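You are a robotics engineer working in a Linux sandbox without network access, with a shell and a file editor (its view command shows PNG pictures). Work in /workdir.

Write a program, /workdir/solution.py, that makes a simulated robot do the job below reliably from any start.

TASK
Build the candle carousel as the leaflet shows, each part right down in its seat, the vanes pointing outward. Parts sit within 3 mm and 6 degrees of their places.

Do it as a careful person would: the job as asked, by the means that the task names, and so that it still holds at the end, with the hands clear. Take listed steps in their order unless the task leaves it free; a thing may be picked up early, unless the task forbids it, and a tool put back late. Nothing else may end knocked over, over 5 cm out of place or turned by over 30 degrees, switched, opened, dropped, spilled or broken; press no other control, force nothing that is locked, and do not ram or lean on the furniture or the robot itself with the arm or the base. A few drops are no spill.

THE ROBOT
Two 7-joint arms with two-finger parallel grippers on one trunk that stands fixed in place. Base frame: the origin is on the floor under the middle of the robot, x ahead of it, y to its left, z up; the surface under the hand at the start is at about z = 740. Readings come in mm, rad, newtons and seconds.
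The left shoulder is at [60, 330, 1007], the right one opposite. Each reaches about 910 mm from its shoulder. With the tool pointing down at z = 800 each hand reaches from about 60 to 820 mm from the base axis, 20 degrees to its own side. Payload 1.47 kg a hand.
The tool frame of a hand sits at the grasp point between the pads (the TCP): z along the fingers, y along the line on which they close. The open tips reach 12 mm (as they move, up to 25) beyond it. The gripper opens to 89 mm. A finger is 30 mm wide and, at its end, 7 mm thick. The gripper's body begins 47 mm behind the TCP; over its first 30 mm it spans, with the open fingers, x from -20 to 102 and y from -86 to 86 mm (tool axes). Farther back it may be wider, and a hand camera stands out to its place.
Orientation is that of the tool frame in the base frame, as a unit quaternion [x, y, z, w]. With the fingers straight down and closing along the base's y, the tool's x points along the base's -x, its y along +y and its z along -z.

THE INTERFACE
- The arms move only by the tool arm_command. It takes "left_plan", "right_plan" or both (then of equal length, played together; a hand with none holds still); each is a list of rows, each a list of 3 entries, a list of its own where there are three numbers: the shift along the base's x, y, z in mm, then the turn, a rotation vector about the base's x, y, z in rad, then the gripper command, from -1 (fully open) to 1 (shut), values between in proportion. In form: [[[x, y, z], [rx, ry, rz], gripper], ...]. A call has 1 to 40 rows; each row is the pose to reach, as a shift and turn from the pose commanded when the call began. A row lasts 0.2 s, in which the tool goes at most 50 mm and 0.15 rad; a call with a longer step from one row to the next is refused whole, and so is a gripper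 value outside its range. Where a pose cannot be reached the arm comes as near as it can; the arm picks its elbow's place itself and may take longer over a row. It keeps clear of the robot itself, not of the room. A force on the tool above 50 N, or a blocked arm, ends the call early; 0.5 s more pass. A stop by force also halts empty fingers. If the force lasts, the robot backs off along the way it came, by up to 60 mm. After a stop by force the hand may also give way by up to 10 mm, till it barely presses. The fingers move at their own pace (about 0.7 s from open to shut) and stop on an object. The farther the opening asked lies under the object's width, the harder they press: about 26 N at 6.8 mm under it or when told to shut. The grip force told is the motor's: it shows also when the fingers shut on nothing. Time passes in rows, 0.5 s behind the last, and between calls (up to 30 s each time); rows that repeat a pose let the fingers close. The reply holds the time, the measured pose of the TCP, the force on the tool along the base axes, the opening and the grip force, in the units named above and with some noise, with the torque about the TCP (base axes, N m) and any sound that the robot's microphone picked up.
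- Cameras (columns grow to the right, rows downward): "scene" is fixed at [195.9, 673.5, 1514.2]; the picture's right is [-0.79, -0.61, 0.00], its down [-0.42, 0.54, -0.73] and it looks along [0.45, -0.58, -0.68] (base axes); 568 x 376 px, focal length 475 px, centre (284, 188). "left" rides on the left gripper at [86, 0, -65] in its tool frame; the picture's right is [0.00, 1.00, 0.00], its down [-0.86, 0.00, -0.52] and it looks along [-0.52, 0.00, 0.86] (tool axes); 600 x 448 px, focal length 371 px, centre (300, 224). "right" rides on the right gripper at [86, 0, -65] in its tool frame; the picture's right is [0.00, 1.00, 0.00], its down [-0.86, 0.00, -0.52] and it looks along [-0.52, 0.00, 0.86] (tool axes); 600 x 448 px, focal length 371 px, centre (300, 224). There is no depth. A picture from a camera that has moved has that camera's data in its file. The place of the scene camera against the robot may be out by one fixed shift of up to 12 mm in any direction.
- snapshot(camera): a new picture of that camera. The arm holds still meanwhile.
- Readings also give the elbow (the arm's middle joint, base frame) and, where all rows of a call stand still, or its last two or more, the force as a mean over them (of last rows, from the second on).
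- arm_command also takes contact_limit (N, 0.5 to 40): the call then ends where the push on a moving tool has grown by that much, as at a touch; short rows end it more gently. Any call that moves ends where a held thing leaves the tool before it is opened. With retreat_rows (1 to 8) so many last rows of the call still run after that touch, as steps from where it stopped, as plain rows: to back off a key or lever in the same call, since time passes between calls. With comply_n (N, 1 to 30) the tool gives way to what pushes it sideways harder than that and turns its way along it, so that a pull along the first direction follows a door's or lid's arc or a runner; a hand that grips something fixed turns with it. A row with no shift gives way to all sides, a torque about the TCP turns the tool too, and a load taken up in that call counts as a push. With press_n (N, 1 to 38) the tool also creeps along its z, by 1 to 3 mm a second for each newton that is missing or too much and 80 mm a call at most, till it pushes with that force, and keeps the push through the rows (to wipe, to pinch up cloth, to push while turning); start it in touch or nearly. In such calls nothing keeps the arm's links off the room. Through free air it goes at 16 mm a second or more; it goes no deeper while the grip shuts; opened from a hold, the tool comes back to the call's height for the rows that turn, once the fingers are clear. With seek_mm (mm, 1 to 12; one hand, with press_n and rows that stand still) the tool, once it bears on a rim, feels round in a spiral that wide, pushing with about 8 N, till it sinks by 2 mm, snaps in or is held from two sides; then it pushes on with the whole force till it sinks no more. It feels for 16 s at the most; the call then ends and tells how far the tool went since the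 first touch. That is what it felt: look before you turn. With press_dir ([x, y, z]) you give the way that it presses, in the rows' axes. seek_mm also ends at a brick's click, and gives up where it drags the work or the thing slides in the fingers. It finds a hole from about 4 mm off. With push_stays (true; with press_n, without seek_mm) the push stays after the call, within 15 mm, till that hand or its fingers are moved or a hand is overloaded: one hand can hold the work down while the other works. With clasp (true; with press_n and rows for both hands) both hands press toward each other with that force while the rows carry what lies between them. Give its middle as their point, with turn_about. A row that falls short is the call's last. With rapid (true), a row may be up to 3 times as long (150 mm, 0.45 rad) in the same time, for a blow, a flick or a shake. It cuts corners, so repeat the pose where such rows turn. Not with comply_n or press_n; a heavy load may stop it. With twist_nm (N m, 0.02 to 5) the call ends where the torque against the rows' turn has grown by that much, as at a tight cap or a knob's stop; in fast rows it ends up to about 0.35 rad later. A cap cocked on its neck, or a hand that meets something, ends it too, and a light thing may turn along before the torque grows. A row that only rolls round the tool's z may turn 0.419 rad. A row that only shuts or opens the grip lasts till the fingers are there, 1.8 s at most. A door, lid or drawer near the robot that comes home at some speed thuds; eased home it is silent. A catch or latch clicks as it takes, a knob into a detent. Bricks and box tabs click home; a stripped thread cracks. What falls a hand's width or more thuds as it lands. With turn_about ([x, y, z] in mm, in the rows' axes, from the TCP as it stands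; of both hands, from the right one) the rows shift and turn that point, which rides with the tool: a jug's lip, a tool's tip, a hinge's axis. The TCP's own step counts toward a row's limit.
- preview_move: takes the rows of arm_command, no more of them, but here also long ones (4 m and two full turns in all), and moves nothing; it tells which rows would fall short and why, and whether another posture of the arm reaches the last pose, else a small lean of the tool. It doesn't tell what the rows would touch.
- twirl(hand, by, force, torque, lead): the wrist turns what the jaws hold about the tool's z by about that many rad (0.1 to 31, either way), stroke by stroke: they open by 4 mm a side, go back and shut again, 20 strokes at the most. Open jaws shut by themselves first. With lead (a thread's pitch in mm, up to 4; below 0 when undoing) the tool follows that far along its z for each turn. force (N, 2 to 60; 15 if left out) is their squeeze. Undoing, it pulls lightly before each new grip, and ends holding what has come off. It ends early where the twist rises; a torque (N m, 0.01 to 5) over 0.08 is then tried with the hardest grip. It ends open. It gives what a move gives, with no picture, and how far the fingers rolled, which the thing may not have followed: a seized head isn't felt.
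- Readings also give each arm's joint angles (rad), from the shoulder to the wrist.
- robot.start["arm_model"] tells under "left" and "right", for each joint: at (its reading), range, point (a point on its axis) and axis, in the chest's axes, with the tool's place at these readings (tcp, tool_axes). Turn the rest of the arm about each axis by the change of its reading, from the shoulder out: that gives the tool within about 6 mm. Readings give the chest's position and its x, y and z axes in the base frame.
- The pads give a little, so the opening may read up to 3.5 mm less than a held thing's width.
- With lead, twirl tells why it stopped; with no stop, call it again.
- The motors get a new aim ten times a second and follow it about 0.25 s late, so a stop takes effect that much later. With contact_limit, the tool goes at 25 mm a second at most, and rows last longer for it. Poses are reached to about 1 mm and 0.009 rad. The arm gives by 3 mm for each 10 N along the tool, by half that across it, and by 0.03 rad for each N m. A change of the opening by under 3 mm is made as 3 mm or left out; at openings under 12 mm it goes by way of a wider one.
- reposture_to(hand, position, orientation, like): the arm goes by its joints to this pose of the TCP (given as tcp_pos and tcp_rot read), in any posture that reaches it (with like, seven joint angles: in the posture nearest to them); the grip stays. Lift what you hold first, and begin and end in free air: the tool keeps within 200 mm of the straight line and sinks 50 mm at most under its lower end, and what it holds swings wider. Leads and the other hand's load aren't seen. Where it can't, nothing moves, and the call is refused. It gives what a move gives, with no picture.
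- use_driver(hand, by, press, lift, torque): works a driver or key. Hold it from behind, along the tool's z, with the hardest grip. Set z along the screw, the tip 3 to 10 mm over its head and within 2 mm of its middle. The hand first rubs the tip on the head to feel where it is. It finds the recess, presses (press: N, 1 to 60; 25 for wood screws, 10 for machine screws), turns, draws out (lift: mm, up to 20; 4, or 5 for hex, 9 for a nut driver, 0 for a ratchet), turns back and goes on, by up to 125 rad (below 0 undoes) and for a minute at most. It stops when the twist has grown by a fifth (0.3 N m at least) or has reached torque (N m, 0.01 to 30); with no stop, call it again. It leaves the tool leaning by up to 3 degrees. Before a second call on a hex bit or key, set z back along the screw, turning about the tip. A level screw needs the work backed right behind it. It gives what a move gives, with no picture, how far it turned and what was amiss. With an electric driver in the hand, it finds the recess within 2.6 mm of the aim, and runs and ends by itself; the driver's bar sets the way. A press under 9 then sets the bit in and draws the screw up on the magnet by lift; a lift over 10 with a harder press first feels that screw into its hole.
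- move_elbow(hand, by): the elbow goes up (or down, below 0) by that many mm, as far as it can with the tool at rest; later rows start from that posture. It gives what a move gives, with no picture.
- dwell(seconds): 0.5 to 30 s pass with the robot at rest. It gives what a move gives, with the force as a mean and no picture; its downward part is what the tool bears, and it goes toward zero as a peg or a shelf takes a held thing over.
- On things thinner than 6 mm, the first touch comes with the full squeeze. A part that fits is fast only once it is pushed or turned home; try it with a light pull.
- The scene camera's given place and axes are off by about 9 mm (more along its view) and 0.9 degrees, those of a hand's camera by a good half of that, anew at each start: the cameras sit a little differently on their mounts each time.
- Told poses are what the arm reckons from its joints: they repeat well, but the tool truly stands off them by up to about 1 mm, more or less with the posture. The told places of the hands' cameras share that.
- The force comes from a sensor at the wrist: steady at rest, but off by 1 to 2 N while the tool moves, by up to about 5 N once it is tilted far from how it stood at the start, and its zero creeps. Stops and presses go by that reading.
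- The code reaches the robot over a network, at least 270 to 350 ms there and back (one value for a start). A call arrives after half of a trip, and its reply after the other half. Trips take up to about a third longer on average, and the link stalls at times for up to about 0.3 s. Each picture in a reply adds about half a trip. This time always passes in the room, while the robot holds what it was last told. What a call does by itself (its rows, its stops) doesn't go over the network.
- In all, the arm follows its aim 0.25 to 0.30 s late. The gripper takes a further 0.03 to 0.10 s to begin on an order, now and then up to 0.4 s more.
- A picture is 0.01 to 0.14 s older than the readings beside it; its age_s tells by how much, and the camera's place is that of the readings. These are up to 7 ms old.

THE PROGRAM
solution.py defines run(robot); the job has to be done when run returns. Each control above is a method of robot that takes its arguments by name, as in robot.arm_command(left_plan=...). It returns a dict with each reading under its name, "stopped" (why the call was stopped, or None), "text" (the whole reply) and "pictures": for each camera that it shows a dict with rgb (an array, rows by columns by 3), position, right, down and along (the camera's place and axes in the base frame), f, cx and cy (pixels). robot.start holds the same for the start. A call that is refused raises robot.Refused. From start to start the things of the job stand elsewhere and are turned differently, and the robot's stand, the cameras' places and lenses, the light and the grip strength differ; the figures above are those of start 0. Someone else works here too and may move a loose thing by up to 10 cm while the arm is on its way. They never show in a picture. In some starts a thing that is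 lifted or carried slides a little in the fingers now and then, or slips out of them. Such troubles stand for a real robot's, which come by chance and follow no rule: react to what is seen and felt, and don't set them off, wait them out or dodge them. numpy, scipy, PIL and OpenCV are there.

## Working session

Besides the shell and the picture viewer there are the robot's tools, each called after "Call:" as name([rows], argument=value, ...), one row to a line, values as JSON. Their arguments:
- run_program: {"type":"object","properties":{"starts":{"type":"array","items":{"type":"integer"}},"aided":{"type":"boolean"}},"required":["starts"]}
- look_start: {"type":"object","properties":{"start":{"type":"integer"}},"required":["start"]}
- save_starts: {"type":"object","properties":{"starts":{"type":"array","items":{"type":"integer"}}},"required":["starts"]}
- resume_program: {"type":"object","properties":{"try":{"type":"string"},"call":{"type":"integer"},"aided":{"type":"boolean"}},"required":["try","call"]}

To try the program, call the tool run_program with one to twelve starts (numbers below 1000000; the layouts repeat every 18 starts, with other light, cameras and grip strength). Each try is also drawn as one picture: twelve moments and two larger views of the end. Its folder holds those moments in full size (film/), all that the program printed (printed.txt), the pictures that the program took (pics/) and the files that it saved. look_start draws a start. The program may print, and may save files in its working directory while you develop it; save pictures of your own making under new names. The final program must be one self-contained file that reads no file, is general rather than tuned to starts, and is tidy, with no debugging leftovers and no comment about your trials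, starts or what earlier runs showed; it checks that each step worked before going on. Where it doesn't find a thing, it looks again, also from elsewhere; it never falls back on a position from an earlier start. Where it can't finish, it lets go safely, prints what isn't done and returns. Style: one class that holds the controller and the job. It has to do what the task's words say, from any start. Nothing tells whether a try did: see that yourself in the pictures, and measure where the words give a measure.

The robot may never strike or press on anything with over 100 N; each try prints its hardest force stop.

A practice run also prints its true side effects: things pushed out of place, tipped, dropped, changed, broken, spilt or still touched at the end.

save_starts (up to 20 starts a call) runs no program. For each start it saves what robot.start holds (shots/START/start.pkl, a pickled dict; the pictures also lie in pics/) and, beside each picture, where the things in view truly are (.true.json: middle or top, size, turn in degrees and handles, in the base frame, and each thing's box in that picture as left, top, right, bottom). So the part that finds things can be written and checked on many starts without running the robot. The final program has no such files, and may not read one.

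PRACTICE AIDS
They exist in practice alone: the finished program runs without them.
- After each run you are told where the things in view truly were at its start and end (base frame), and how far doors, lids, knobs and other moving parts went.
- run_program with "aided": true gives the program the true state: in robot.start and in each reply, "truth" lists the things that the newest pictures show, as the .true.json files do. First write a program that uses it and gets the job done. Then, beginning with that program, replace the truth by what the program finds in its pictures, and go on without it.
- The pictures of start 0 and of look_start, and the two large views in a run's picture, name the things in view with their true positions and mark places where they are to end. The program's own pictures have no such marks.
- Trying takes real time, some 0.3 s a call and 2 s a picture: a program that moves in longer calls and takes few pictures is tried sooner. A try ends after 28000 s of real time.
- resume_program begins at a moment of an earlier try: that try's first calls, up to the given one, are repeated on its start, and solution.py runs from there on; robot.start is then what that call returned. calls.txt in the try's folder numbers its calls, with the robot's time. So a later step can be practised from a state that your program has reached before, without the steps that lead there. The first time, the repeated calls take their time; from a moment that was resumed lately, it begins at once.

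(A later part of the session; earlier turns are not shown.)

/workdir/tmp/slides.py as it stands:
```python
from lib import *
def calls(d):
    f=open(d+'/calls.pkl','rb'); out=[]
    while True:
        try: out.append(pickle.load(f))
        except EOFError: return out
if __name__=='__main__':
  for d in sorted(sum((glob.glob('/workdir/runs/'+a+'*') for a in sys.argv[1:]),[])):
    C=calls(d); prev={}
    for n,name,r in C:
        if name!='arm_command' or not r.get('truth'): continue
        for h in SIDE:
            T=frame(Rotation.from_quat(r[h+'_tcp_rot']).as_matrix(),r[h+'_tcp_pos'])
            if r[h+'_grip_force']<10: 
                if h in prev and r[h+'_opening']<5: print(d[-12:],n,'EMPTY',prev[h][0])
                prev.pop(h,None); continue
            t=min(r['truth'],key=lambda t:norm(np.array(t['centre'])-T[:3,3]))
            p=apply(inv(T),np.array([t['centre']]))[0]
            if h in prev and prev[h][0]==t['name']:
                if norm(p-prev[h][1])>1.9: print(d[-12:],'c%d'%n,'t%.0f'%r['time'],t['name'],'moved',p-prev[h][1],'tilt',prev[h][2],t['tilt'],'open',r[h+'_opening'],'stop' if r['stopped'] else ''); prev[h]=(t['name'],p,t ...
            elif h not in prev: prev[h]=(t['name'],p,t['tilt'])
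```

Call:
run_program(starts=[90,91,92,93,94,95,96,97,98,99,100,101], aided=true)

```text
start 90: the program ran to its end; ended at 1014 s after 474 calls; force stops 0; side effects: none; picture: runs/018_start90/film.png
truly, at the start (base frame, mm): carousel base middle [667.0, -84.0, 760.0], turned 82.0 degrees; carousel turntable middle [580.0, 193.0, 756.0], turned -100.0 degrees; little fir tree middle [383.0, 59.0, 768.0], turned -62.0 degrees; little fir tree middle [743.0, 173.0, 768.0], turned 177.0 degrees; carousel pillar middle [673.0, 185.0, 830.0], turned -90.0 degrees; cross beam middle [675.0, 443.0, 747.0], turned -141.0 degrees; brass spindle middle [674.0, 243.0, 826.0], turned -90.0 degrees; carousel candle middle [508.0, -475.0, 778.0], turned -90.0 degrees; carousel candle middle [558.0, -475.0, 778.0], turned -90.0 degrees; carousel candle middle [608.0, -475.0, 778.0], turned -90.0 degrees; carousel candle middle [658.0, -475.0, 778.0], turned -90.0 degrees; vane hub middle [807.0, 260.0, 748.0], turned -130.0 degrees; carousel vane middle [431.0, -83.0, 747.0], turned -163.0 degrees; carousel vane middle [490.0, -315.0, 762.0], turned 0.0 degrees; carousel vane middle [490.0, -385.0, 762.0], turned 0.0 degrees; carousel vane middle [640.0, -245.0, 762.0], turned 0.0 degrees
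truly, at the end (base frame, mm): carousel base middle [634.0, -94.0, 760.0], turned 73.0 degrees; carousel turntable middle [634.0, -94.0, 780.0], turned -91.0 degrees; little fir tree middle [664.0, -94.0, 793.0], turned -155.0 degrees; little fir tree middle [619.0, -120.0, 793.0], turned 54.0 degrees; little fir tree middle [620.0, -68.0, 793.0], turned 160.0 degrees; carousel pillar middle [653.0, -30.0, 822.0], turned -126.0 degrees; carousel pillar middle [615.0, -157.0, 822.0], turned -118.0 degrees; cross beam middle [634.0, -94.0, 889.0], turned 73.0 degrees; brass spindle middle [634.0, -94.0, 855.0], turned -123.0 degrees; carousel candle middle [709.0, -53.0, 798.0], turned -92.0 degrees; carousel candle middle [674.0, -168.0, 798.0], turned -77.0 degrees; carousel candle middle [594.0, -19.0, 798.0], turned 58.0 degrees; carousel candle middle [559.0, -134.0, 798.0], turned -62.0 degrees; vane hub middle [634.0, -95.0, 922.0], turned -150.0 degrees; carousel vane middle [691.0, -128.0, 931.0], turned -30.0 degrees; carousel vane middle [691.0, -62.0, 931.0], turned 30.0 degrees
Setback: the fingers met something beside the vane
The carousel is built.

start 91: the program ran to its end; ended at 1003 s after 483 calls; force stops 0; side effects: none; picture: runs/018_start91/film.png
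truly, at the start (base frame, mm): carousel base middle [598.0, -71.0, 760.0], turned -90.0 degrees; carousel turntable middle [447.0, 257.0, 756.0], turned 155.0 degrees; little fir tree middle [651.0, 313.0, 768.0], turned -98.0 degrees; little fir tree middle [401.0, 154.0, 768.0], turned -148.0 degrees; little fir tree middle [828.0, 202.0, 768.0], turned -164.0 degrees; carousel pillar middle [673.0, 185.0, 830.0], turned -90.0 degrees; carousel pillar middle [673.0, 125.0, 830.0], turned -90.0 degrees; cross beam middle [593.0, 155.0, 747.0], turned -80.0 degrees; brass spindle middle [674.0, 243.0, 826.0], turned -90.0 degrees; carousel candle middle [508.0, -475.0, 778.0], turned -90.0 degrees; carousel candle middle [558.0, -475.0, 778.0], turned -90.0 degrees; carousel candle middle [608.0, -475.0, 778.0], turned -90.0 degrees; carousel candle middle [658.0, -475.0, 778.0], turned -90.0 degrees; vane hub middle [394.0, -15.0, 748.0], turned 128.0 degrees; carousel vane middle [490.0, -245.0, 762.0], turned 0.0 degrees; carousel vane middle [490.0, -315.0, 762.0], turned 0.0 degrees
truly, at the end (base frame, mm): carousel base middle [599.0, -71.0, 760.0], turned -90.0 degrees; carousel turntable middle [598.0, -71.0, 780.0], turned 122.0 degrees; little fir tree middle [597.0, -41.0, 793.0], turned -46.0 degrees; little fir tree middle [625.0, -85.0, 793.0], turned -42.0 degrees; little fir tree middle [573.0, -87.0, 793.0], turned -145.0 degrees; carousel pillar middle [599.0, -137.0, 822.0], turned -134.0 degrees; carousel pillar middle [598.0, -5.0, 822.0], turned -101.0 degrees; cross beam middle [598.0, -71.0, 889.0], turned -90.0 degrees; brass spindle middle [598.0, -70.0, 855.0], turned -104.0 degrees; carousel candle middle [659.0, -131.0, 798.0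], turned -60.0 degrees; carousel candle middle [658.0, -10.0, 798.0], turned -61.0 degrees; carousel candle middle [539.0, -132.0, 798.0], turned 90.0 degrees; carousel candle middle [538.0, -11.0, 798.0], turned -44.0 degrees; vane hub middle [598.0, -70.0, 922.0], turned 106.0 degrees; carousel vane middle [534.0, -54.0, 930.0], turned 166.0 degrees; carousel vane middle [661.0, -85.0, 931.0], turned -14.0 degrees
Setback: the fingers met something beside the tree
The carousel is built.

start 92: the program ran to its end; ended at 1328 s after 608 calls; force stops 0; side effects: none; picture: runs/018_start92/film.png
truly, at the start (base frame, mm): carousel base middle [479.0, 16.0, 760.0], turned -87.0 degrees; carousel turntable middle [384.0, 263.0, 756.0], turned 11.0 degrees; little fir tree middle [473.0, 257.0, 768.0], turned -79.0 degrees; little fir tree middle [487.0, 304.0, 768.0], turned -55.0 degrees; little fir tree middle [571.0, 507.0, 768.0], turned 107.0 degrees; carousel pillar middle [623.0, 285.0, 830.0], turned -90.0 degrees; carousel pillar middle [623.0, 225.0, 830.0], turned -90.0 degrees; cross beam middle [654.0, 82.0, 747.0], turned -105.0 degrees; brass spindle middle [624.0, 343.0, 826.0], turned -90.0 degrees; carousel candle middle [458.0, -375.0, 778.0], turned -90.0 degrees; carousel candle middle [508.0, -375.0, 778.0], turned -90.0 degrees; carousel candle middle [558.0, -375.0, 778.0], turned -90.0 degrees; carousel candle middle [608.0, -375.0, 778.0], turned -90.0 degrees; vane hub middle [698.0, 330.0, 748.0], turned 98.0 degrees; carousel vane middle [440.0, -145.0, 762.0], turned 0.0 degrees; carousel vane middle [440.0, -215.0, 762.0], turned 0.0 degrees
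truly, at the end (base frame, mm): carousel base middle [479.0, 16.0, 760.0], turned -87.0 degrees; carousel turntable middle [479.0, 16.0, 780.0], turned -17.0 degrees; little fir tree middle [499.0, -6.0, 793.0], turned -68.0 degrees; little fir tree middle [488.0, 44.0, 793.0], turned -102.0 degrees; little fir tree middle [450.0, 9.0, 793.0], turned 15.0 degrees; carousel pillar middle [483.0, -50.0, 822.0], turned -132.0 degrees; carousel pillar middle [475.0, 82.0, 822.0], turned 130.0 degrees; cross beam middle [479.0, 16.0, 889.0], turned -87.0 degrees; brass spindle middle [479.0, 15.0, 855.0], turned -146.0 degrees; carousel candle middle [543.0, -40.0, 798.0], turned -72.0 degrees; carousel candle middle [422.0, -47.0, 798.0], turned 78.0 degrees; carousel candle middle [415.0, 73.0, 798.0], turned -40.0 degrees; vane hub middle [479.0, 15.0, 922.0], turned 62.0 degrees; carousel vane middle [544.0, 18.0, 931.0], turned 2.0 degrees; carousel vane middle [414.0, 13.0, 931.0], turned -178.0 degrees; carousel vane middle [514.0, -40.0, 931.0], turned -58.0 degrees
Setback: the pillar slipped out of the fingers
The carousel is built.

start 93: the program ran to its end; ended at 1135 s after 534 calls; force stops 0; side effects: none; picture: runs/018_start93/film.png
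truly, at the start (base frame, mm): carousel base middle [614.0, -33.0, 760.0], turned -82.0 degrees; carousel turntable middle [559.0, 201.0, 756.0], turned 144.0 degrees; little fir tree middle [442.0, 316.0, 768.0], turned 1.0 degrees; little fir tree middle [766.0, 126.0, 768.0], turned 125.0 degrees; little fir tree middle [868.0, 346.0, 768.0], turned 6.0 degrees; carousel pillar middle [723.0, 235.0, 830.0], turned -90.0 degrees; carousel pillar middle [723.0, 175.0, 830.0], turned -90.0 degrees; cross beam middle [577.0, 314.0, 747.0], turned -172.0 degrees; brass spindle middle [724.0, 293.0, 826.0], turned -90.0 degrees; carousel candle middle [558.0, -425.0, 778.0], turned -90.0 degrees; carousel candle middle [608.0, -425.0, 778.0], turned -90.0 degrees; carousel candle middle [658.0, -425.0, 778.0], turned -90.0 degrees; carousel candle middle [708.0, -425.0, 778.0], turned -90.0 degrees; vane hub middle [811.0, 248.0, 748.0], turned -166.0 degrees; carousel vane middle [442.0, -182.0, 747.0], turned -93.0 degrees; carousel vane middle [562.0, -199.0, 747.0], turned -3.0 degrees
truly, at the end (base frame, mm): carousel base middle [614.0, -33.0, 760.0], turned -82.0 degrees; carousel turntable middle [614.0, -33.0, 780.0], turned 126.0 degrees; little fir tree middle [642.0, -45.0, 793.0], turned 25.0 degrees; little fir tree middle [611.0, -3.0, 793.0], turned -1.0 degrees; little fir tree middle [590.0, -51.0, 793.0], turned -123.0 degrees; carousel pillar middle [605.0, 32.0, 822.0], turned -115.0 degrees; carousel pillar middle [624.0, -98.0, 822.0], turned -113.0 degrees; cross beam middle [614.0, -33.0, 889.0], turned 98.0 degrees; brass spindle middle [614.0, -33.0, 855.0], turned -115.0 degrees; carousel candle middle [682.0, -84.0, 798.0], turned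 -111.0 degrees; carousel candle middle [665.0, 35.0, 798.0], turned -52.0 degrees; carousel candle middle [564.0, -101.0, 798.0], turned 82.0 degrees; carousel candle middle [546.0, 18.0, 798.0], turned -52.0 degrees; vane hub middle [614.0, -34.0, 922.0], turned 174.0 degrees; carousel vane middle [587.0, 26.0, 931.0], turned 114.0 degrees; carousel vane middle [641.0, -93.0, 931.0], turned -66.0 degrees
Setback: the tree slipped out of the fingers
Setback: the spindle slipped out of the fingers
The carousel is built.

start 94: the program ran to its end; ended at 932 s after 361 calls; force stops 0; side effects: none; picture: runs/018_start94/film.png
truly, at the start (base frame, mm): carousel base middle [566.0, 64.0, 760.0], turned -88.0 degrees; carousel turntable middle [459.0, 294.0, 756.0], turned -114.0 degrees; little fir tree middle [540.0, 509.0, 768.0], turned -61.0 degrees; little fir tree middle [719.0, 223.0, 768.0], turned -38.0 degrees; little fir tree middle [461.0, 554.0, 768.0], turned -87.0 degrees; carousel pillar middle [623.0, 335.0, 830.0], turned -90.0 degrees; carousel pillar middle [623.0, 275.0, 830.0], turned -90.0 degrees; cross beam middle [563.0, 348.0, 747.0], turned -100.0 degrees; brass spindle middle [624.0, 393.0, 826.0], turned -90.0 degrees; carousel candle middle [458.0, -325.0, 778.0], turned -90.0 degrees; carousel candle middle [508.0, -325.0, 778.0], turned -90.0 degrees; carousel candle middle [558.0, -325.0, 778.0], turned -90.0 degrees; carousel candle middle [608.0, -325.0, 778.0], turned -90.0 degrees; vane hub middle [348.0, 358.0, 748.0], turned -8.0 degrees; carousel vane middle [335.0, -126.0, 747.0], turned -81.0 degrees; carousel vane middle [440.0, -165.0, 762.0], turned 0.0 degrees
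truly, at the end (base frame, mm): carousel base middle [566.0, 63.0, 760.0], turned -88.0 degrees; carousel turntable middle [566.0, 63.0, 780.0], turned -146.0 degrees; little fir tree middle [537.0, 61.0, 793.0], turned -80.0 degrees; carousel pillar middle [564.0, 129.0, 822.0], turned -115.0 degrees; carousel pillar middle [568.0, -3.0, 822.0], turned -116.0 degrees; cross beam middle [566.0, 63.0, 889.0], turned -88.0 degrees; brass spindle middle [405.0, 214.0, 746.0], turned -38.0 degrees; carousel candle middle [508.0, -325.0, 778.0], turned -90.0 degrees; carousel candle middle [558.0, -325.0, 778.0], turned -90.0 degrees; carousel candle middle [608.0, -325.0, 778.0], turned -90.0 degrees; vane hub middle [347.0, 359.0, 748.0], turned -7.0 degrees; carousel vane middle [590.0, -95.0, 762.0], turned 0.0 degrees; carousel vane middle [590.0, -165.0, 762.0], turned 0.0 degrees; carousel vane middle [736.0, -242.0, 747.0], turned -33.0 degrees
Setback: the turntable has been moved
Setback: the tree slipped out of the fingers
Setback: the spindle slipped out of the fingers
Setback: the grip on the spindle isn't right
Not in their seats: spindle, candle, candle, candle, candle, hub, vane, vane, vane, vane, vane, vane

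start 95: the program ran to its end; ended at 1368 s after 590 calls; force stops 0; side effects: none; picture: runs/018_start95/film.png
truly, at the start (base frame, mm): carousel base middle [556.0, 6.0, 760.0], turned 95.0 degrees; carousel turntable middle [536.0, 262.0, 756.0], turned -74.0 degrees; little fir tree middle [433.0, 231.0, 768.0], turned 33.0 degrees; little fir tree middle [536.0, 497.0, 768.0], turned 112.0 degrees; little fir tree middle [795.0, 308.0, 768.0], turned -90.0 degrees; carousel pillar middle [723.0, 235.0, 830.0], turned -90.0 degrees; carousel pillar middle [723.0, 175.0, 830.0], turned -90.0 degrees; cross beam middle [652.0, 230.0, 747.0], turned 110.0 degrees; brass spindle middle [724.0, 293.0, 826.0], turned -90.0 degrees; carousel candle middle [558.0, -425.0, 778.0], turned -90.0 degrees; carousel candle middle [608.0, -425.0, 778.0], turned -90.0 degrees; carousel candle middle [658.0, -425.0, 778.0], turned -90.0 degrees; carousel candle middle [708.0, -425.0, 778.0], turned -90.0 degrees; vane hub middle [774.0, 77.0, 748.0], turned -111.0 degrees; carousel vane middle [540.0, -195.0, 762.0], turned 0.0 degrees; carousel vane middle [540.0, -265.0, 762.0], turned 0.0 degrees
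truly, at the end (base frame, mm): carousel base middle [556.0, 6.0, 760.0], turned 95.0 degrees; carousel turntable middle [557.0, 6.0, 780.0], turned -99.0 degrees; little fir tree middle [586.0, 1.0, 793.0], turned -4.0 degrees; little fir tree middle [546.0, 34.0, 793.0], turned 104.0 degrees; little fir tree middle [538.0, -18.0, 793.0], turned -144.0 degrees; carousel pillar middle [550.0, 71.0, 822.0], turned -112.0 degrees; carousel pillar middle [562.0, -60.0, 822.0], turned -115.0 degrees; cross beam middle [557.0, 6.0, 889.0], turned 95.0 degrees; brass spindle middle [557.0, 6.0, 855.0], turned -131.0 degrees; carousel candle middle [622.0, -49.0, 798.0], turned -70.0 degrees; carousel candle middle [611.0, 71.0, 798.0], turned -40.0 degrees; carousel candle middle [502.0, -60.0, 798.0], turned 66.0 degrees; carousel candle middle [491.0, 60.0, 798.0], turned -40.0 degrees; vane hub middle [557.0, 6.0, 922.0], turned -129.0 degrees; carousel vane middle [543.0, -125.0, 750.0], turned -24.0 degrees; carousel vane middle [621.0, -4.0, 931.0], turned -9.0 degrees
Setback: the spindle slipped out of the fingers
Setback: the vane slipped out of the fingers
Not in their seats: vane

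start 96: the program ran to its end; ended at 1232 s after 503 calls; force stops 1, the hardest at 50 N; side effects: none; picture: runs/018_start96/film.png
truly, at the start (base frame, mm): carousel base middle [569.0, 4.0, 760.0], turned -19.0 degrees; carousel turntable middle [594.0, 277.0, 756.0], turned 175.0 degrees; little fir tree middle [588.0, 189.0, 768.0], turned -15.0 degrees; little fir tree middle [566.0, 411.0, 768.0], turned -76.0 degrees; little fir tree middle [507.0, 184.0, 768.0], turned 92.0 degrees; carousel pillar middle [723.0, 235.0, 830.0], turned -90.0 degrees; carousel pillar middle [723.0, 175.0, 830.0], turned -90.0 degrees; cross beam middle [784.0, 72.0, 747.0], turned 99.0 degrees; brass spindle middle [724.0, 293.0, 826.0], turned -90.0 degrees; carousel candle middle [558.0, -425.0, 778.0], turned -90.0 degrees; carousel candle middle [608.0, -425.0, 778.0], turned -90.0 degrees; carousel candle middle [658.0, -425.0, 778.0], turned -90.0 degrees; carousel candle middle [708.0, -425.0, 778.0], turned -90.0 degrees; vane hub middle [481.0, 313.0, 748.0], turned 38.0 degrees; carousel vane middle [540.0, -195.0, 762.0], turned 0.0 degrees; carousel vane middle [540.0, -265.0, 762.0], turned 0.0 degrees
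truly, at the end (base frame, mm): carousel base middle [569.0, 4.0, 760.0], turned -19.0 degrees; carousel turntable middle [569.0, 4.0, 780.0], turned 161.0 degrees; little fir tree middle [549.0, 26.0, 793.0], turned -5.0 degrees; little fir tree middle [559.0, -25.0, 793.0], turned -112.0 degrees; little fir tree middle [598.0, 9.0, 793.0], turned -24.0 degrees; carousel pillar middle [632.0, -17.0, 822.0], turned -124.0 degrees; carousel pillar middle [833.0, 230.0, 749.0], turned 176.0 degrees; cross beam middle [784.0, 72.0, 747.0], turned 99.0 degrees; brass spindle middle [724.0, 293.0, 826.0], turned -90.0 degrees; carousel candle middle [558.0, -425.0, 778.0], turned -90.0 degrees; carousel candle middle [608.0, -425.0, 778.0], turned -90.0 degrees; carousel candle middle [658.0, -425.0, 778.0], turned -90.0 degrees; carousel candle middle [708.0, -425.0, 778.0], turned -90.0 degrees; vane hub middle [481.0, 313.0, 748.0], turned 38.0 degrees; carousel vane middle [540.0, -195.0, 762.0], turned 0.0 degrees; carousel vane middle [540.0, -265.0, 762.0], turned 0.0 degrees
Setback: the turntable slipped out of the fingers
Setback: the tree slipped out of the fingers
Setback: the pillar slipped out of the fingers
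Setback: the pillar doesn't go into its seat
Setback: the pillar has been moved
Not in their seats: pillar, beam, spindle, candle, candle, candle, candle, hub, vane, vane, vane, vane, vane, vane

start 97: the program ran to its end; ended at 1122 s after 554 calls; force stops 0; side effects: none; picture: runs/018_start97/film.png
truly, at the start (base frame, mm): carousel base middle [632.0, 35.0, 760.0], turned -158.0 degrees; carousel turntable middle [816.0, 420.0, 756.0], turned -19.0 degrees; little fir tree middle [546.0, 508.0, 768.0], turned -57.0 degrees; little fir tree middle [725.0, 228.0, 768.0], turned -106.0 degrees; little fir tree middle [579.0, 356.0, 768.0], turned -18.0 degrees; carousel pillar middle [673.0, 285.0, 830.0], turned -90.0 degrees; carousel pillar middle [673.0, 225.0, 830.0], turned -90.0 degrees; cross beam middle [549.0, 271.0, 747.0], turned -13.0 degrees; brass spindle middle [674.0, 343.0, 826.0], turned -90.0 degrees; carousel candle middle [508.0, -375.0, 778.0], turned -90.0 degrees; carousel candle middle [558.0, -375.0, 778.0], turned -90.0 degrees; carousel candle middle [608.0, -375.0, 778.0], turned -90.0 degrees; vane hub middle [394.0, 194.0, 748.0], turned 98.0 degrees; carousel vane middle [490.0, -145.0, 762.0], turned 0.0 degrees; carousel vane middle [490.0, -215.0, 762.0], turned 0.0 degrees; carousel vane middle [490.0, -285.0, 762.0], turned 0.0 degrees
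truly, at the end (base frame, mm): carousel base middle [632.0, 35.0, 760.0], turned -158.0 degrees; carousel turntable middle [632.0, 34.0, 780.0], turned -38.0 degrees; little fir tree middle [651.0, 58.0, 793.0], turned -80.0 degrees; little fir tree middle [603.0, 39.0, 793.0], turned 5.0 degrees; carousel pillar middle [694.0, 59.0, 822.0], turned -124.0 degrees; carousel pillar middle [571.0, 10.0, 822.0], turned -102.0 degrees; cross beam middle [632.0, 34.0, 889.0], turned 22.0 degrees; brass spindle middle [633.0, 34.0, 855.0], turned -114.0 degrees; carousel candle middle [710.0, 1.0, 798.0], turned -177.0 degrees; carousel candle middle [666.0, 113.0, 798.0], turned 21.0 degrees; carousel candle middle [599.0, -44.0, 798.0], turned -99.0 degrees; carousel candle middle [554.0, 68.0, 798.0], turned 6.0 degrees; vane hub middle [632.0, 34.0, 922.0], turned 172.0 degrees; carousel vane middle [608.0, 94.0, 931.0], turned 112.0 degrees; carousel vane middle [657.0, -27.0, 930.0], turned -68.0 degrees; carousel vane middle [568.0, 43.0, 931.0], turned 172.0 degrees
Setback: the turntable slipped out of the fingers
Setback: the beam slipped out of the fingers
Setback: the beam slipped out of the fingers
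Setback: the candle slipped out of the fingers
Setback: the hub slipped out of the fingers
The carousel is built.

start 98: the program ran to its end; ended at 1128 s after 438 calls; force stops 0; side effects: none; picture: runs/018_start98/film.png
truly, at the start (base frame, mm): carousel base middle [552.0, 100.0, 760.0], turned 93.0 degrees; carousel turntable middle [479.0, 361.0, 756.0], turned -6.0 degrees; little fir tree middle [533.0, 551.0, 768.0], turned 41.0 degrees; little fir tree middle [739.0, 234.0, 768.0], turned 68.0 degrees; little fir tree middle [742.0, 344.0, 768.0], turned 118.0 degrees; carousel pillar middle [673.0, 335.0, 830.0], turned -90.0 degrees; carousel pillar middle [673.0, 275.0, 830.0], turned -90.0 degrees; cross beam middle [557.0, 363.0, 747.0], turned -88.0 degrees; brass spindle middle [674.0, 393.0, 826.0], turned -90.0 degrees; carousel candle middle [508.0, -325.0, 778.0], turned -90.0 degrees; carousel candle middle [558.0, -325.0, 778.0], turned -90.0 degrees; carousel candle middle [608.0, -325.0, 778.0], turned -90.0 degrees; carousel candle middle [658.0, -325.0, 778.0], turned -90.0 degrees; vane hub middle [461.0, 262.0, 748.0], turned -99.0 degrees; carousel vane middle [490.0, -95.0, 762.0], turned 0.0 degrees; carousel vane middle [490.0, -165.0, 762.0], turned 0.0 degrees
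truly, at the end (base frame, mm): carousel base middle [552.0, 100.0, 760.0], turned 93.0 degrees; carousel turntable middle [552.0, 100.0, 780.0], turned -42.0 degrees; little fir tree middle [523.0, 106.0, 793.0], turned -28.0 degrees; little fir tree middle [572.0, 122.0, 793.0], turned 60.0 degrees; little fir tree middle [562.0, 71.0, 793.0], turned 167.0 degrees; carousel pillar middle [548.0, 166.0, 822.0], turned -114.0 degrees; carousel pillar middle [556.0, 34.0, 822.0], turned -93.0 degrees; cross beam middle [552.0, 100.0, 889.0], turned -87.0 degrees; brass spindle middle [553.0, 100.0, 855.0], turned -146.0 degrees; carousel candle middle [615.0, 44.0, 798.0], turned -151.0 degrees; carousel candle middle [700.0, 1.0, 774.0], turned 180.0 degrees; carousel candle middle [608.0, -325.0, 778.0], turned -90.0 degrees; carousel candle middle [658.0, -325.0, 778.0], turned -90.0 degrees; vane hub middle [461.0, 262.0, 748.0], turned -99.0 degrees; carousel vane middle [490.0, -95.0, 762.0], turned 0.0 degrees; carousel vane middle [490.0, -165.0, 762.0], turned 0.0 degrees
Setback: the tree slipped out of the fingers
Setback: the pillar slipped out of the fingers
Setback: the spindle slipped out of the fingers
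Setback: the candle slipped out of the fingers
Setback: the arm fell short of its goal
Setback: the arm fell short of its goal
Setback: the arm fell short of its goal
Setback: the arm fell short of its goal
Setback: the arm fell short of its goal
Setback: the arm fell short of its goal
Setback: the arm fell short of its goal
Not in their seats: candle, candle, candle, hub, vane, vane, vane, vane, vane, vane

start 99: the program ran to its end; ended at 942 s after 498 calls; force stops 0; side effects: none; picture: runs/018_start99/film.png
truly, at the start (base frame, mm): carousel base middle [450.0, -7.0, 760.0], turned 83.0 degrees; carousel turntable middle [655.0, 125.0, 756.0], turned 5.0 degrees; little fir tree middle [480.0, 234.0, 768.0], turned -15.0 degrees; little fir tree middle [479.0, 189.0, 768.0], turned -31.0 degrees; little fir tree middle [374.0, 281.0, 768.0], turned -28.0 degrees; carousel pillar middle [573.0, 235.0, 830.0], turned -90.0 degrees; carousel pillar middle [573.0, 175.0, 830.0], turned -90.0 degrees; cross beam middle [593.0, 454.0, 747.0], turned -28.0 degrees; brass spindle middle [574.0, 293.0, 826.0], turned -90.0 degrees; carousel candle middle [408.0, -425.0, 778.0], turned -90.0 degrees; carousel candle middle [458.0, -425.0, 778.0], turned -90.0 degrees; carousel candle middle [508.0, -425.0, 778.0], turned -90.0 degrees; carousel candle middle [558.0, -425.0, 778.0], turned -90.0 degrees; vane hub middle [335.0, 360.0, 748.0], turned -173.0 degrees; carousel vane middle [390.0, -195.0, 762.0], turned 0.0 degrees; carousel vane middle [390.0, -265.0, 762.0], turned 0.0 degrees
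truly, at the end (base frame, mm): carousel base middle [450.0, -7.0, 760.0], turned 83.0 degrees; carousel turntable middle [450.0, -7.0, 780.0], turned -20.0 degrees; little fir tree middle [421.0, -12.0, 793.0], turned -80.0 degrees; little fir tree middle [460.0, 22.0, 793.0], turned -65.0 degrees; little fir tree middle [470.0, -30.0, 793.0], turned -19.0 degrees; carousel pillar middle [459.0, 58.0, 822.0], turned -115.0 degrees; carousel pillar middle [442.0, -73.0, 822.0], turned -111.0 degrees; cross beam middle [450.0, -7.0, 889.0], turned -97.0 degrees; brass spindle middle [450.0, -6.0, 855.0], turned -127.0 degrees; carousel candle middle [399.0, 60.0, 798.0], turned 68.0 degrees; carousel candle middle [383.0, -59.0, 798.0], turned -38.0 degrees; vane hub middle [450.0, -6.0, 922.0], turned 144.0 degrees; carousel vane middle [510.0, 21.0, 930.0], turned 24.0 degrees; carousel vane middle [397.0, 33.0, 931.0], turned 144.0 degrees; carousel vane middle [503.0, -44.0, 931.0], turned -36.0 degrees; carousel vane middle [457.0, 59.0, 930.0], turned 84.0 degrees
Setback: the beam slipped out of the fingers
Setback: the hub slipped out of the fingers
The carousel is built.

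start 100: the program ran to its end; ended at 1712 s after 647 calls; force stops 0; side effects: none; picture: runs/018_start100/film.png
truly, at the start (base frame, mm): carousel base middle [655.0, -35.0, 760.0], turned -87.0 degrees; carousel turntable middle [450.0, -38.0, 756.0], turned 90.0 degrees; little fir tree middle [433.0, 117.0, 768.0], turned -39.0 degrees; little fir tree middle [522.0, 232.0, 768.0], turned 22.0 degrees; little fir tree middle [853.0, 271.0, 768.0], turned -157.0 degrees; carousel pillar middle [723.0, 185.0, 830.0], turned -90.0 degrees; carousel pillar middle [723.0, 125.0, 830.0], turned -90.0 degrees; cross beam middle [626.0, 195.0, 747.0], turned -87.0 degrees; brass spindle middle [724.0, 243.0, 826.0], turned -90.0 degrees; carousel candle middle [558.0, -475.0, 778.0], turned -90.0 degrees; carousel candle middle [608.0, -475.0, 778.0], turned -90.0 degrees; carousel candle middle [658.0, -475.0, 778.0], turned -90.0 degrees; carousel candle middle [708.0, -475.0, 778.0], turned -90.0 degrees; vane hub middle [754.0, 429.0, 748.0], turned 175.0 degrees; carousel vane middle [559.0, -226.0, 747.0], turned 66.0 degrees; carousel vane middle [435.0, -335.0, 747.0], turned 79.0 degrees
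truly, at the end (base frame, mm): carousel base middle [622.0, -62.0, 760.0], turned -90.0 degrees; carousel turntable middle [622.0, -62.0, 780.0], turned 76.0 degrees; little fir tree middle [592.0, -54.0, 793.0], turned -157.0 degrees; carousel pillar middle [621.0, -128.0, 822.0], turned -126.0 degrees; carousel pillar middle [622.0, 5.0, 822.0], turned -107.0 degrees; cross beam middle [621.0, -62.0, 889.0], turned -90.0 degrees; brass spindle middle [621.0, -61.0, 855.0], turned -104.0 degrees; carousel candle middle [681.0, -122.0, 798.0], turned -108.0 degrees; carousel candle middle [682.0, -2.0, 798.0], turned -72.0 degrees; carousel candle middle [562.0, -1.0, 798.0], turned -45.0 degrees; carousel candle middle [561.0, -121.0, 798.0], turned -46.0 degrees; vane hub middle [621.0, -61.0, 922.0], turned 136.0 degrees; carousel vane middle [573.0, -16.0, 930.0], turned 136.0 degrees; carousel vane middle [558.0, -80.0, 930.0], turned -164.0 degrees; carousel vane middle [636.0, 2.0, 930.0], turned 76.0 degrees; carousel vane middle [683.0, -198.0, 747.0], turned 8.0 degrees
Setback: the pillar slipped out of the fingers
Setback: the beam slipped out of the fingers
Setback: the hub slipped out of the fingers
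Setback: the vane slipped out of the fingers
Not in their seats: vane

start 101: the program ran to its end; ended at 1028 s after 494 calls; force stops 0; side effects: none; picture: runs/018_start101/film.png
truly, at the start (base frame, mm): carousel base middle [507.0, 27.0, 760.0], turned 176.0 degrees; carousel turntable middle [452.0, 249.0, 756.0], turned -87.0 degrees; little fir tree middle [340.0, 234.0, 768.0], turned 144.0 degrees; little fir tree middle [455.0, 521.0, 768.0], turned 0.0 degrees; little fir tree middle [674.0, 132.0, 768.0], turned -172.0 degrees; carousel pillar middle [623.0, 285.0, 830.0], turned -90.0 degrees; carousel pillar middle [623.0, 225.0, 830.0], turned -90.0 degrees; cross beam middle [533.0, 268.0, 747.0], turned -93.0 degrees; brass spindle middle [624.0, 343.0, 826.0], turned -90.0 degrees; carousel candle middle [458.0, -375.0, 778.0], turned -90.0 degrees; carousel candle middle [508.0, -375.0, 778.0], turned -90.0 degrees; carousel candle middle [558.0, -375.0, 778.0], turned -90.0 degrees; carousel candle middle [608.0, -375.0, 778.0], turned -90.0 degrees; vane hub middle [388.0, 392.0, 748.0], turned -72.0 degrees; carousel vane middle [440.0, -145.0, 762.0], turned 0.0 degrees; carousel vane middle [440.0, -215.0, 762.0], turned 0.0 degrees
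truly, at the end (base frame, mm): carousel base middle [507.0, 27.0, 760.0], turned 176.0 degrees; carousel turntable middle [507.0, 28.0, 780.0], turned -108.0 degrees; little fir tree middle [535.0, 18.0, 793.0], turned 147.0 degrees; little fir tree middle [501.0, 57.0, 793.0], turned -76.0 degrees; little fir tree middle [485.0, 8.0, 793.0], turned 138.0 degrees; carousel pillar middle [441.0, 32.0, 822.0], turned -126.0 degrees; carousel pillar middle [573.0, 23.0, 822.0], turned -107.0 degrees; cross beam middle [507.0, 27.0, 889.0], turned -4.0 degrees; brass spindle middle [506.0, 28.0, 855.0], turned -128.0 degrees; carousel candle middle [563.0, -37.0, 798.0], turned -138.0 degrees; carousel candle middle [443.0, -28.0, 798.0], turned -169.0 degrees; vane hub middle [506.0, 28.0, 922.0], turned -108.0 degrees; carousel vane middle [570.0, 41.0, 931.0], turned 12.0 degrees; carousel vane middle [526.0, 90.0, 931.0], turned 72.0 degrees; carousel vane middle [463.0, 76.0, 930.0], turned 132.0 degrees; carousel vane middle [486.0, -34.0, 931.0], turned -108.0 degrees
Setback: the tree slipped out of the fingers
Setback: the spindle slipped out of the fingers
Setback: the vane slipped out of the fingers
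Setback: the vane can't be reached
Setback: the vane can't be reached
Setback: the vane can't be reached
Setback: the vane can't be reached
Setback: the vane can't be reached
Setback: the vane can't be reached
Setback: the vane can't be reached
Setback: the vane can't be reached
Not in their seats: vane
```

```bash
cd /workdir; python tmp/dg.py 018 | cut -c1-1300
```

```text
018_start100 | refit 0.56 p51 pillar; load 0.57 p82 beam; assembly 0.32 p117 ; seated 0.54 p117 candle;
    p53:TEST DROP pillar lift [723.05 185.41 880.3 ] | p53:TROUBLE the pillar slipped out of the fingers | p75:TEST DROP beam lift [626.95 195.65 797.55] | p75:TROUBLE the beam slipped out of the fingers | p104:DRAG left 0 [-38.11 -22. ] | p106:RELAY candle right 6.30 [490. 90. 740.] | p136:TEST DROP hub lift [753.98 429.26 799.3 ] | p136:TROUBLE the hub slipped out of the fingers | p150:TEST DROP vane carry [ 685.9 -194.2 852.07] | p150:TROUBLE the vane slipped out of the fingers | p161:PLAN vane 9.80 p35 | p185:RELAY vane right 8.40 [533.14 102.98 751.48] | p196:SLIDE vane right [ 38.97 -22.5 ] [ 685.28 -180.32 761.18] | p200:SLIDE vane right [45. 0.] [ 684.47 -187.32 760.98] | p204:SLIDE vane right [45. 0.] [ 683.48 -193.92 761.38] | p208:SLIDE vane right [45. 0.] [ 683.72 -194.96 761.45] | p212:SLIDE vane right [45. 0.] [ 684.02 -194.83 761.05] | p216:SLIDE vane right [45. 0.] [ 684.4 -195.24 761.15] | p220:SLIDE vane right [45. 0.] [ 684.67 -195.59 761.51] | p224:SLIDE vane right [45. 0.] [ 685.28 -196.21 761.3 ]
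018_start101 | refit 0.81 p57 pillar; load 0.76 p93 spindle; assembly 0.52 p174 ; seated 0.66 p174 vane;
    p29:TEST DROP tree carry [373.38 197.28 857.65] | p29:TROUBLE the tree slipped out of the fingers | p83:TEST DROP spindle lift [622.94 343.08 876.37] | p83:TROUBLE the spindle slipped out of the fingers | p139:TEST DROP vane carry [ 466.89 -102.55 852.86] | p139:TROUBLE the vane slipped out of the fingers | p166:PLAN vane 9.80 p-25 | p174:RELAY vane right 7.20 [445.26 228.31 752.06] | p185:TROUBLE the vane can't be reached | p185:TROUBLE the vane can't be reached | p185:TROUBLE the vane can't be reached | p185:TROUBLE the vane can't be reached | p185:TROUBLE the vane can't be reached | p185:TROUBLE the vane can't be reached | p185:TROUBLE the vane can't be reached | p185:TROUBLE the vane can't be reached
018_start90 | refit 0.67 p50 pillar; load 0.63 p70 beam; assembly 0.53 p172 ; seated 0.55 p178 pillar;
    p83:DRAG left 0 [-44. 0.] | p159:TROUBLE the fingers met something beside the vane | p167:PLAN vane 12.20 p-8
018_start91 | refit 0.62 p76 spindle; load 0.77 p56 pillar; assembly 0.66 p90 ; seated 0.65 p181 spindle;
    p35:TROUBLE the fingers met something beside the tree | p165:RELAY vane right 5.30 [396.48 28.21 752.53]
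018_start92 | refit 0.67 p51 pillar; load 0.7 p106 pillar; assembly 0.0 p106 ; seated 0.6 p223 vane;
    p53:TEST DROP pillar carry [600.51 180.56 919.9 ] | p53:TROUBLE the pillar slipped out of the fingers | p56:SEARCH {'pillar': 1} | p68:SEARCH {'pillar': 1} | p78:SEARCH {'pillar': 1} | p86:SEARCH {'pillar': 1} | p98:SLIDE pillar left [-22.5 -38.97] [634.98 107.11 760.2 ] | p102:PLAN pillar 0.50 p-89 | p208:SLIDE vane right [-11.65 43.47] [ 359.45 -320.99 761.51] | p212:RELAY vane right 14.40 [ 657.69 -134.63 752.07]
018_start93 | refit 0.63 p57 pillar; load 0.49 p90 spindle; assembly 0.63 p194 ; seated 0.67 p194 spindle;
    p29:TEST DROP tree lift [441.79 316. 818.35] | p29:TROUBLE the tree slipped out of the fingers | p83:TEST DROP spindle lift [722.98 293.62 875.92] | p83:TROUBLE the spindle slipped out of the fingers | p168:RELAY vane right 6.40 [536.37 149.4 751.52] | p179:RELAY vane right 4.80 [491.6 196.21 752.08]
018_start94 | refit 0.04 p20 turntable; load 0.73 p66 pillar; assembly 0.68 p74 ; seated 0.79 p69 pillar;
    p20:TROUBLE the turntable has been moved | p34:TEST DROP tree lift [461.47 554.93 818.15] | p34:TROUBLE the tree slipped out of the fingers | p88:TEST DROP spindle carry [616.04 342.51 916.09] | p88:TROUBLE the spindle slipped out of the fingers | p91:SEARCH {'spindle': 1} | p103:SLIDE spindle left [ 22.5 -38.97] [414.11 369.63 749.56] | p107:SLIDE spindle left [ 22.5 -38.97] [420.54 349.71 749.09] | p111:SLIDE spindle left [ 22.5 -38.97] [442.72 325.3 749.65] | p115:SLIDE spindle left [-11.65 -43.47] [462.92 298.38 748.5 ] | p119:SLIDE spindle left [-31.82 -31.82] [447.85 256.14 748.66] | p123:SLIDE spindle right [-31.82 -31.82] [421.93 231.7 749.72] | p127:PLAN spindle 2.90 p-89 | p130:TROUBLE the grip on the spindle isn't right
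018_start95 | refit 0.7 p51 pillar; load 0.15 p23 turntable; assembly 0.75 p140 ; seated 0.74 p58 pillar;
    p77:TEST DROP spindle lift [723.37 294.86 875.56] | p77:TROUBLE the spindle slipped out of the fingers | p133:TEST DROP vane carry [ 556.61 -146.88 851.73] | p133:TROUBLE the vane slipped out of the fingers | p168:RELAY vane right 10.60 [447.92 229.18 752.07] | p179:SLIDE vane right [ 22.5 -38.97] [ 543.2 -125.05 755.67] | p180:astray right [ -0.3 0.07 -11.3 -0.06 -0.1 -0.11] . | p183:SLIDE vane right [ 22.5 -38.97] [ 543.11 -125.56 755.12] | p184:astray right [ -0.2 -0.13 -11.1 0.1 -0.04 -0.02] 0 | p187:SLIDE vane right [ 22.5 -38.97] [ 543.94 -125.42 755.42] | p188:astray right [ 0.1 -0.33 -11.9 -0.02 0.01 -0.1 ] . | p191:SLIDE vane right [ 22.5 -38.97] [ 544.04 -125.6 755.71] | p192:astray right [ 0.4 0.87 -11.1 0. 0. 0. ] .099, 0.6 | p195:SLIDE vane right [ 22.5 -38.97] [ 543.75 -126.08 755.17] | p196:astray right [ 0. -0.13 -10.9 0. 0. 0. ] 0.105, 0. | p199:SLIDE vane right [ 22.5 -38.97] [ 544.18 -125.75 755.57] | p200:astray right [ -0.7 0.57 -11. -0.08 0.15 -0.08] .1 | p203:SLIDE vane right [ 22.5 -38.97] [ 544.37 -126.62 755.08] | p204:astray right [ 0.1 -0.33 -11.2 0.17 -0.19 -0.04] 0 | p207:SLIDE vane right [ 22.5 -38.97] [ 545.05 -125.89 755.7 ] | p208:astray right [ 0.8 0.57 -10.6 -0.02 0.01 -0.1 ] .1
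018_start96 | refit 0.06 p93 pillar; load 0.38 p84 pillar; assembly 0.81 p29 ; seated 0.74 p104 pillar;
    p21:TEST DROP turntable lift [594.35 276.86 805.6 ] | p21:TROUBLE the turntable slipped out of the fingers | p35:TEST DROP tree carry [529.48 139.6 856.85] | p35:TROUBLE the tree slipped out of the fingers | p65:TEST DROP pillar carry [701.88 128.92 919.61] | p65:TROUBLE the pillar slipped out of the fingers | p68:SEARCH {'pillar': 1} | p85:pillarx13 | p85:AGAIN pillar | p88:pillarx13 | p88:AGAIN pillar | p91:pillarx13 | p91:AGAIN pillar | p92:TROUBLE the pillar doesn't go into its seat | p93:TROUBLE the pillar has been moved | p104:SLIDE pillar left [11.65 43.47] [801.25 158.9 760.31] | p108:SLIDE pillar left [-11.65 43.47] [823.51 202.12 760.78] | p109:astray left [ 7.05 -31.67 -3.5 0.18 -0.07 -0.21] s | p112:SLIDE pillar left [-22.5 38.97] [831.17 207.43 760.79] | p113:astray left [ 0.3 -2.97 -18. -0.27 -0.52 -0.3 ] ig | p116:SLIDE pillar left [-22.5 38.97] [834.77 209.94 760.62] | p117:astray left [ 1.4 -3.27 -17.8 -0.36 -0.58 -0.31] i | p120:SLIDE pillar left [-31.82 31.82] [835.95 213.29 760.8 ] | p121:astray left [ -0.08 0.58 -18.5 0. 0. 0. ] 504, -1. | p124:SLIDE pillar left [-31.82 31.82] [835.67 218.62 760.92] | p125:astray left [ 1.62 -3.02 -17.8 -0.27 -0.67 -0.18]  | p128:SLIDE pillar left [-31.82 31.82] [838.45 222.83 760.82] | p129:astray left [ 0.02 -2.32 -17.8
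018_start97 | refit 0.71 p57 pillar; load 0.68 p68 pillar; assembly 0.57 p198 ; seated 0.64 p202 vane;
    p21:TEST DROP turntable lift [816.2 420.39 806.39] | p21:TROUBLE the turntable slipped out of the fingers | p75:TEST DROP beam carry [565.67 224.27 836.5 ] | p75:TROUBLE the beam slipped out of the fingers | p81:astray left [ 2.11 19.46 -14.73 -0.09 0.6 -2.25] s | p81:TROUBLE the beam slipped out of the fingers | p105:TEST DROP candle carry [ 531.45 -330.41 868.2 ] | p105:TROUBLE the candle slipped out of the fingers | p143:TEST DROP hub lift [394.37 193.71 798.9 ] | p143:TROUBLE the hub slipped out of the fingers
018_start98 | refit 0.75 p63 pillar; load 0.7 p112 candle; assembly 0.7 p113 ; seated 0.78 p102 spindle;
    p29:TEST DROP tree carry [537.98 503.03 857.65] | p29:TROUBLE the tree slipped out of the fingers | p48:PLAN tree 7.20 p82 | p59:TEST DROP pillar lift [673.71 274.99 880.1 ] | p59:TROUBLE the pillar slipped out of the fingers | p89:TEST DROP spindle lift [674.43 392.5 875.9 ] | p89:TROUBLE the spindle slipped out of the fingers | p105:TEST DROP candle carry [ 520.09 -277.02 865.81] | p105:TROUBLE the candle slipped out of the fingers | p116:RELAY candle right 2.70 [700. 0. 740.] | p119:astray right [-11.89 -22.29 1.7 2.21 -2.27 5.73] a | p119:astray right [-11.89 -22.29 1.7 1.66 -2.51 5.25] r | p119:TROUBLE the arm fell short of its goal | p119:RELAY candle right 3.60 [700. 0. 740.] | p122:astray right [-12.22 -24.52 1.7 2.52 -2.72 5.38] r | p122:astray right [-12.72 -23.22 1.9 2.52 -2.72 5.38] r | p122:TROUBLE the arm fell short of its goal | p122:RELAY candle right 3.90 [700. 0. 740.] | p125:astray right [-12.1 -33.57 0.5 2.25 -2.44 -4.65] a | p125:astray right [-12. -33.87 0.7 2.33 -2.36 -4.67] r  | p125:TROUBLE the arm fell short of its goal | p125:RELAY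 candle right 4.70 [700. 0. 740.] | p128:astray right [-12.5 -23.4 3. 2.4 -2.51 5.63] ar as | p128:astray right [-12.4 -23.2 3.2 2.4 -2.51 5.63] ar a | p128:TROUBLE the arm fell short of its goal | p128:RELAY candle right 
018_start99 | refit 0.72 p59 pillar; load 0.77 p55 pillar; assembly 0.6 p180 ; seated 0.51 p190 pillar;
    p69:TEST DROP beam lift [592.76 454.99 797.39] | p69:TROUBLE the beam slipped out of the fingers | p125:TEST DROP hub lift [334.57 360.45 798.21] | p125:TROUBLE the hub slipped out of the fingers
```

```bash
cd /workdir && grep -n -A14 "p196 " runs/018_start100/log.txt | cut -c1-220 | head -30; echo; grep -A12 "SLIDE" runs/018_start95/log.txt | cut -c1-260 | head -14; echo; tail -14 runs/018_start101/log.txt | cut -c1-220; cat tmp/ov2.py | head -30; cat tmp/cl.py
```

```text
395:1195/1897 p196 c534 assembly 0.84 2683 [ 0.08 -0.03 -1.05  0.   -0.   -0.01] [-0.3  -0.32 -0.09 -1.5  -0.93  0.02]
396:1195/1897 p196 c534 SEATED vane 0.91 188 [-0.13  0.27  2.17 -1.77 -1.47 -0.05]
397:1195/2195 p196 c534 SLIDE vane right [ 38.97 -22.5 ] [ 685.28 -180.32  761.18]
398:1229/2214 p196 c535 reposture left 0.67 90.38 [ 0.57 -0.06 -0.39 -0.01 -0.23  0.03  0.26]
399-1238/2221 p197 c539 refit vane 0.98 171 [ 0.24  0.23  0.03 -1.79  0.02  0.24] [ 0.   -0.05  0.11]
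400-1263/2238 p199 c549 reposture right 0.83 77.11 [-0.52  0.16  0.88 -0.03 -0.53  0.09  0.27]
401-1265/2254 p200 c551 SEARCH {} vane [ 635.57 -192.73  752.3   -30.32    8.22    5.98]
402-1265/2496 p200 c551 SLIDE vane right [45.  0.] [ 684.47 -187.32  760.98]
403-1304/2523 p200 c553 reposture right 0.33 66.75 [ 0.4   0.09 -0.59 -0.02  0.44  0.07 -0.23]
404-1306/2526 p201 c555 refit vane 0.99 173 [ 0.06 -0.14  0.03 -1.94 -0.62  0.34] [ 0.01 -0.05  0.09]
405-1332/2557 p204 c566 SEARCH {} vane [ 635.31 -204.13  752.3   -30.6     6.09   11.33]
406-1332/2731 p204 c566 SLIDE vane right [45.  0.] [ 683.48 -193.92  761.38]
407-1371/2754 p205 c569 refit vane 0.97 163 [ 0.54  0.22  0.03 -1.74  0.21  0.55] [ 0.02 -0.05  0.1 ]
408-1395/2783 p208 c580 SEARCH {} vane [ 635.67 -205.76  752.3   -30.61    5.8    11.98]
409-1395/2989 p208 c580 SLIDE vane right [45.  0.] [ 683.72 -194.96  761.45]
410-1434/3011 p209 c583 refit vane 0.97 161 [ 0.26  0.27  0.02 -1.76  0.25  0.36] [ 0.01 -0.02  0.05]
411-1459/3035 p212 c594 SEARCH {} vane [ 635.96 -205.4   752.3   -30.75    6.5    11.9 ]
412-1459/3155 p212 c594 SLIDE vane right [45.  0.] [ 684.02 -194.83  761.05]

998/1464 p179 c482 SLIDE vane right [ 22.5  -38.97] [ 543.2  -125.05  755.67]
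1014/1473 p179 c483 reposture left 1.14 78.71 [ 0.5  -0.05 -0.35 -0.   -0.19  0.03  0.22]
1020/1478 p180 c486 refit vane 1.00 167 [-0.48  0.33 -0.07 -1.07  0.33  0.07] [-0.07  0.08 -0.17]
1031/1492 p180 c490 astray right [ -0.3    0.07 -11.3   -0.06  -0.1   -0.11] .082, 0.642, 0.349, 1.782, 0.087, 0.948, 0.955]
right_elbow: [276.0, -330.0, 1212.1]
right joints allow a turn about the tool's z of: [2.443, -4.712]
chest position: [-0.1, -0.0, 1007.1]
chest axes: [[1.0, 0.0, 0.0], [0.0, 1.0, 0.0], [0.0, 0.0, 1.0]]
1035/1496 p181 c493    TRUTH vane (541.00 -124.00 750.00) off [  24.86  -79.7  -183.59] tilt 166
1039/1498 p182 c495    TRUTH vane (541.00 -124.00 750.00) off [  24.86  -79.7  -183.59] tilt 166
1043/1502 p183 c497    TRUTH vane (541.00 -124.00 750.00) off [  24.86  -79.7  -183.59] tilt 166
1043/1521 p183 c497 SEARCH {} vane [ 498.66 -104.87  752.3   163.36  -34.38   -4.89]
1043/1554 p183 c497 SLIDE vane right [ 22.5  -38.97] [ 543.11 -125.56  755.12]
1067/1568 p184 c500 refit vane 0.99 167 [ 0.13  0.13 -0.02 -1.68 -0.37  0.39] [ 0.    0.01 -0.04]

992/1745 p184 c491    TRUTH beam (507.00 27.00 889.00) off [ 0.27 -2.33 -0.55] tilt 0
992/1745 p184 c491    TRUTH hub (506.00 28.00 922.00) off [-0.54 -2.09 -0.6 ] tilt 0
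994/1748 p185 c493    TRUTH beam (507.00 27.00 889.00) off [ 0.27 -2.33 -0.55] tilt 0
994/1748 p185 c493    TRUTH hub (506.00 28.00 922.00) off [-0.54 -2.09 -0.6 ] tilt 0
994/1750 p185 c493 assembly 0.80 2398 [ 0.18 -0.47 -0.19  0.    0.   -0.18] [ 0.   -0.13  0.06  1.55 -1.11 -0.25]
994/1750 p185 c493 SEATED vane 0.94 423 [-0.05  0.21  1.34  2.24  0.75  0.09]
994/2052 p185 c493 TROUBLE the vane can't be reached
994/2322 p185 c493 TROUBLE the vane can't be reached
994/2567 p185 c493 TROUBLE the vane can't be reached
994/2762 p185 c493 TROUBLE the vane can't be reached
994/2992 p185 c493 TROUBLE the vane can't be reached
994/3131 p185 c493 TROUBLE the vane can't be reached
994/3250 p185 c493 TROUBLE the vane can't be reached
994/3369 p185 c493 TROUBLE the vane can't be reached
"""python ov2.py RUN n.. [crop] [xS] [k=kind,...] : fits nothing; shows outline points green (supported) / red using the NEXT picture's model"""
from ov import *
def show(v,things,traced,S=2,crop=None,w=2):
    im=cv2.resize(np.clip((v.image/255)**0.7*255,0,255).astype(np.uint8),None,fx=S,fy=S,interpolation=cv2.INTER_CUBIC)
    for t in traced:
        tr=outline(v,t,things)
        if not len(tr.points): continue
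        find_edges(tr,w); ok=tr.found&(abs(misses(tr)[0])<tr.slack)
        for p,o,f in zip(project(apply(in_camera(t,v),tr.points)),ok,tr.found):
            cv2.circle(im,tuple(int(round(x)) for x in (p+0.5)*S-0.5),1 if S>1 else 0,(0,255,0) if o else (255,255,0) if f else (255,0,255),-1)
    if crop: im=im[crop[1]*S:crop[3]*S,crop[0]*S:crop[2]*S]
    return im
def sheet(ims):
    c=min(len(ims),max(1,1500//ims[0].shape[1]))
    while len(ims)%c: ims.append(ims[0]*0)
    Image.fromarray(np.vstack([np.hstack(ims[i:i+c]) for i in range(0,len(ims),c)])).save('/workdir/tmp/a.png')
if __name__=='__main__':
    crop=None; ims=[]; S=1; ns=[]; kinds=None; nxt=0
    for a in sys.argv[1:]:
        if a[:2]=='k=': kinds=a[2:].split(',')
        elif '_' in a: d=glob.glob('/workdir/runs/'+a)[0]
        elif ',' in a: crop=list(map(int,a.split(',')))
        elif a[0]=='x': S=int(a[1:])
        elif a=='next': nxt=1
        else: ns.append((d,int(a)))
    for d,n in ns:
        D=world(d,n); v=mkview(D); T=[thing(k,p) for k,p,h in D['things']]
        N=world(d,n+nxt)['things']
        if len(N)==len(T):
            for t,(k,p,h),(_,_,h0) in zip(T,N,D['things']):
"""python cl.py RUN c1 c2 hand [kind]: calls"""
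from slides import *
d=glob.glob('/workdir/runs/'+sys.argv[1])[0]; h=sys.argv[4]
for n,name,r in calls(d):
    if int(sys.argv[2])<=n<=int(sys.argv[3]) and 'time' in r and name!='snapshot':
        T=[(t['centre'],t['tilt'],t['yaw']) for t in r.get('truth') or [] if len(sys.argv)>5 and t['name'].endswith(sys.argv[5])]
        print(n,name[:5],r['time'],r[h+'_tcp_pos'],'F',r[h+'_ft_force'],'op',r[h+'_opening'],(r['stopped'] or '')[:70],*T[:1])
```

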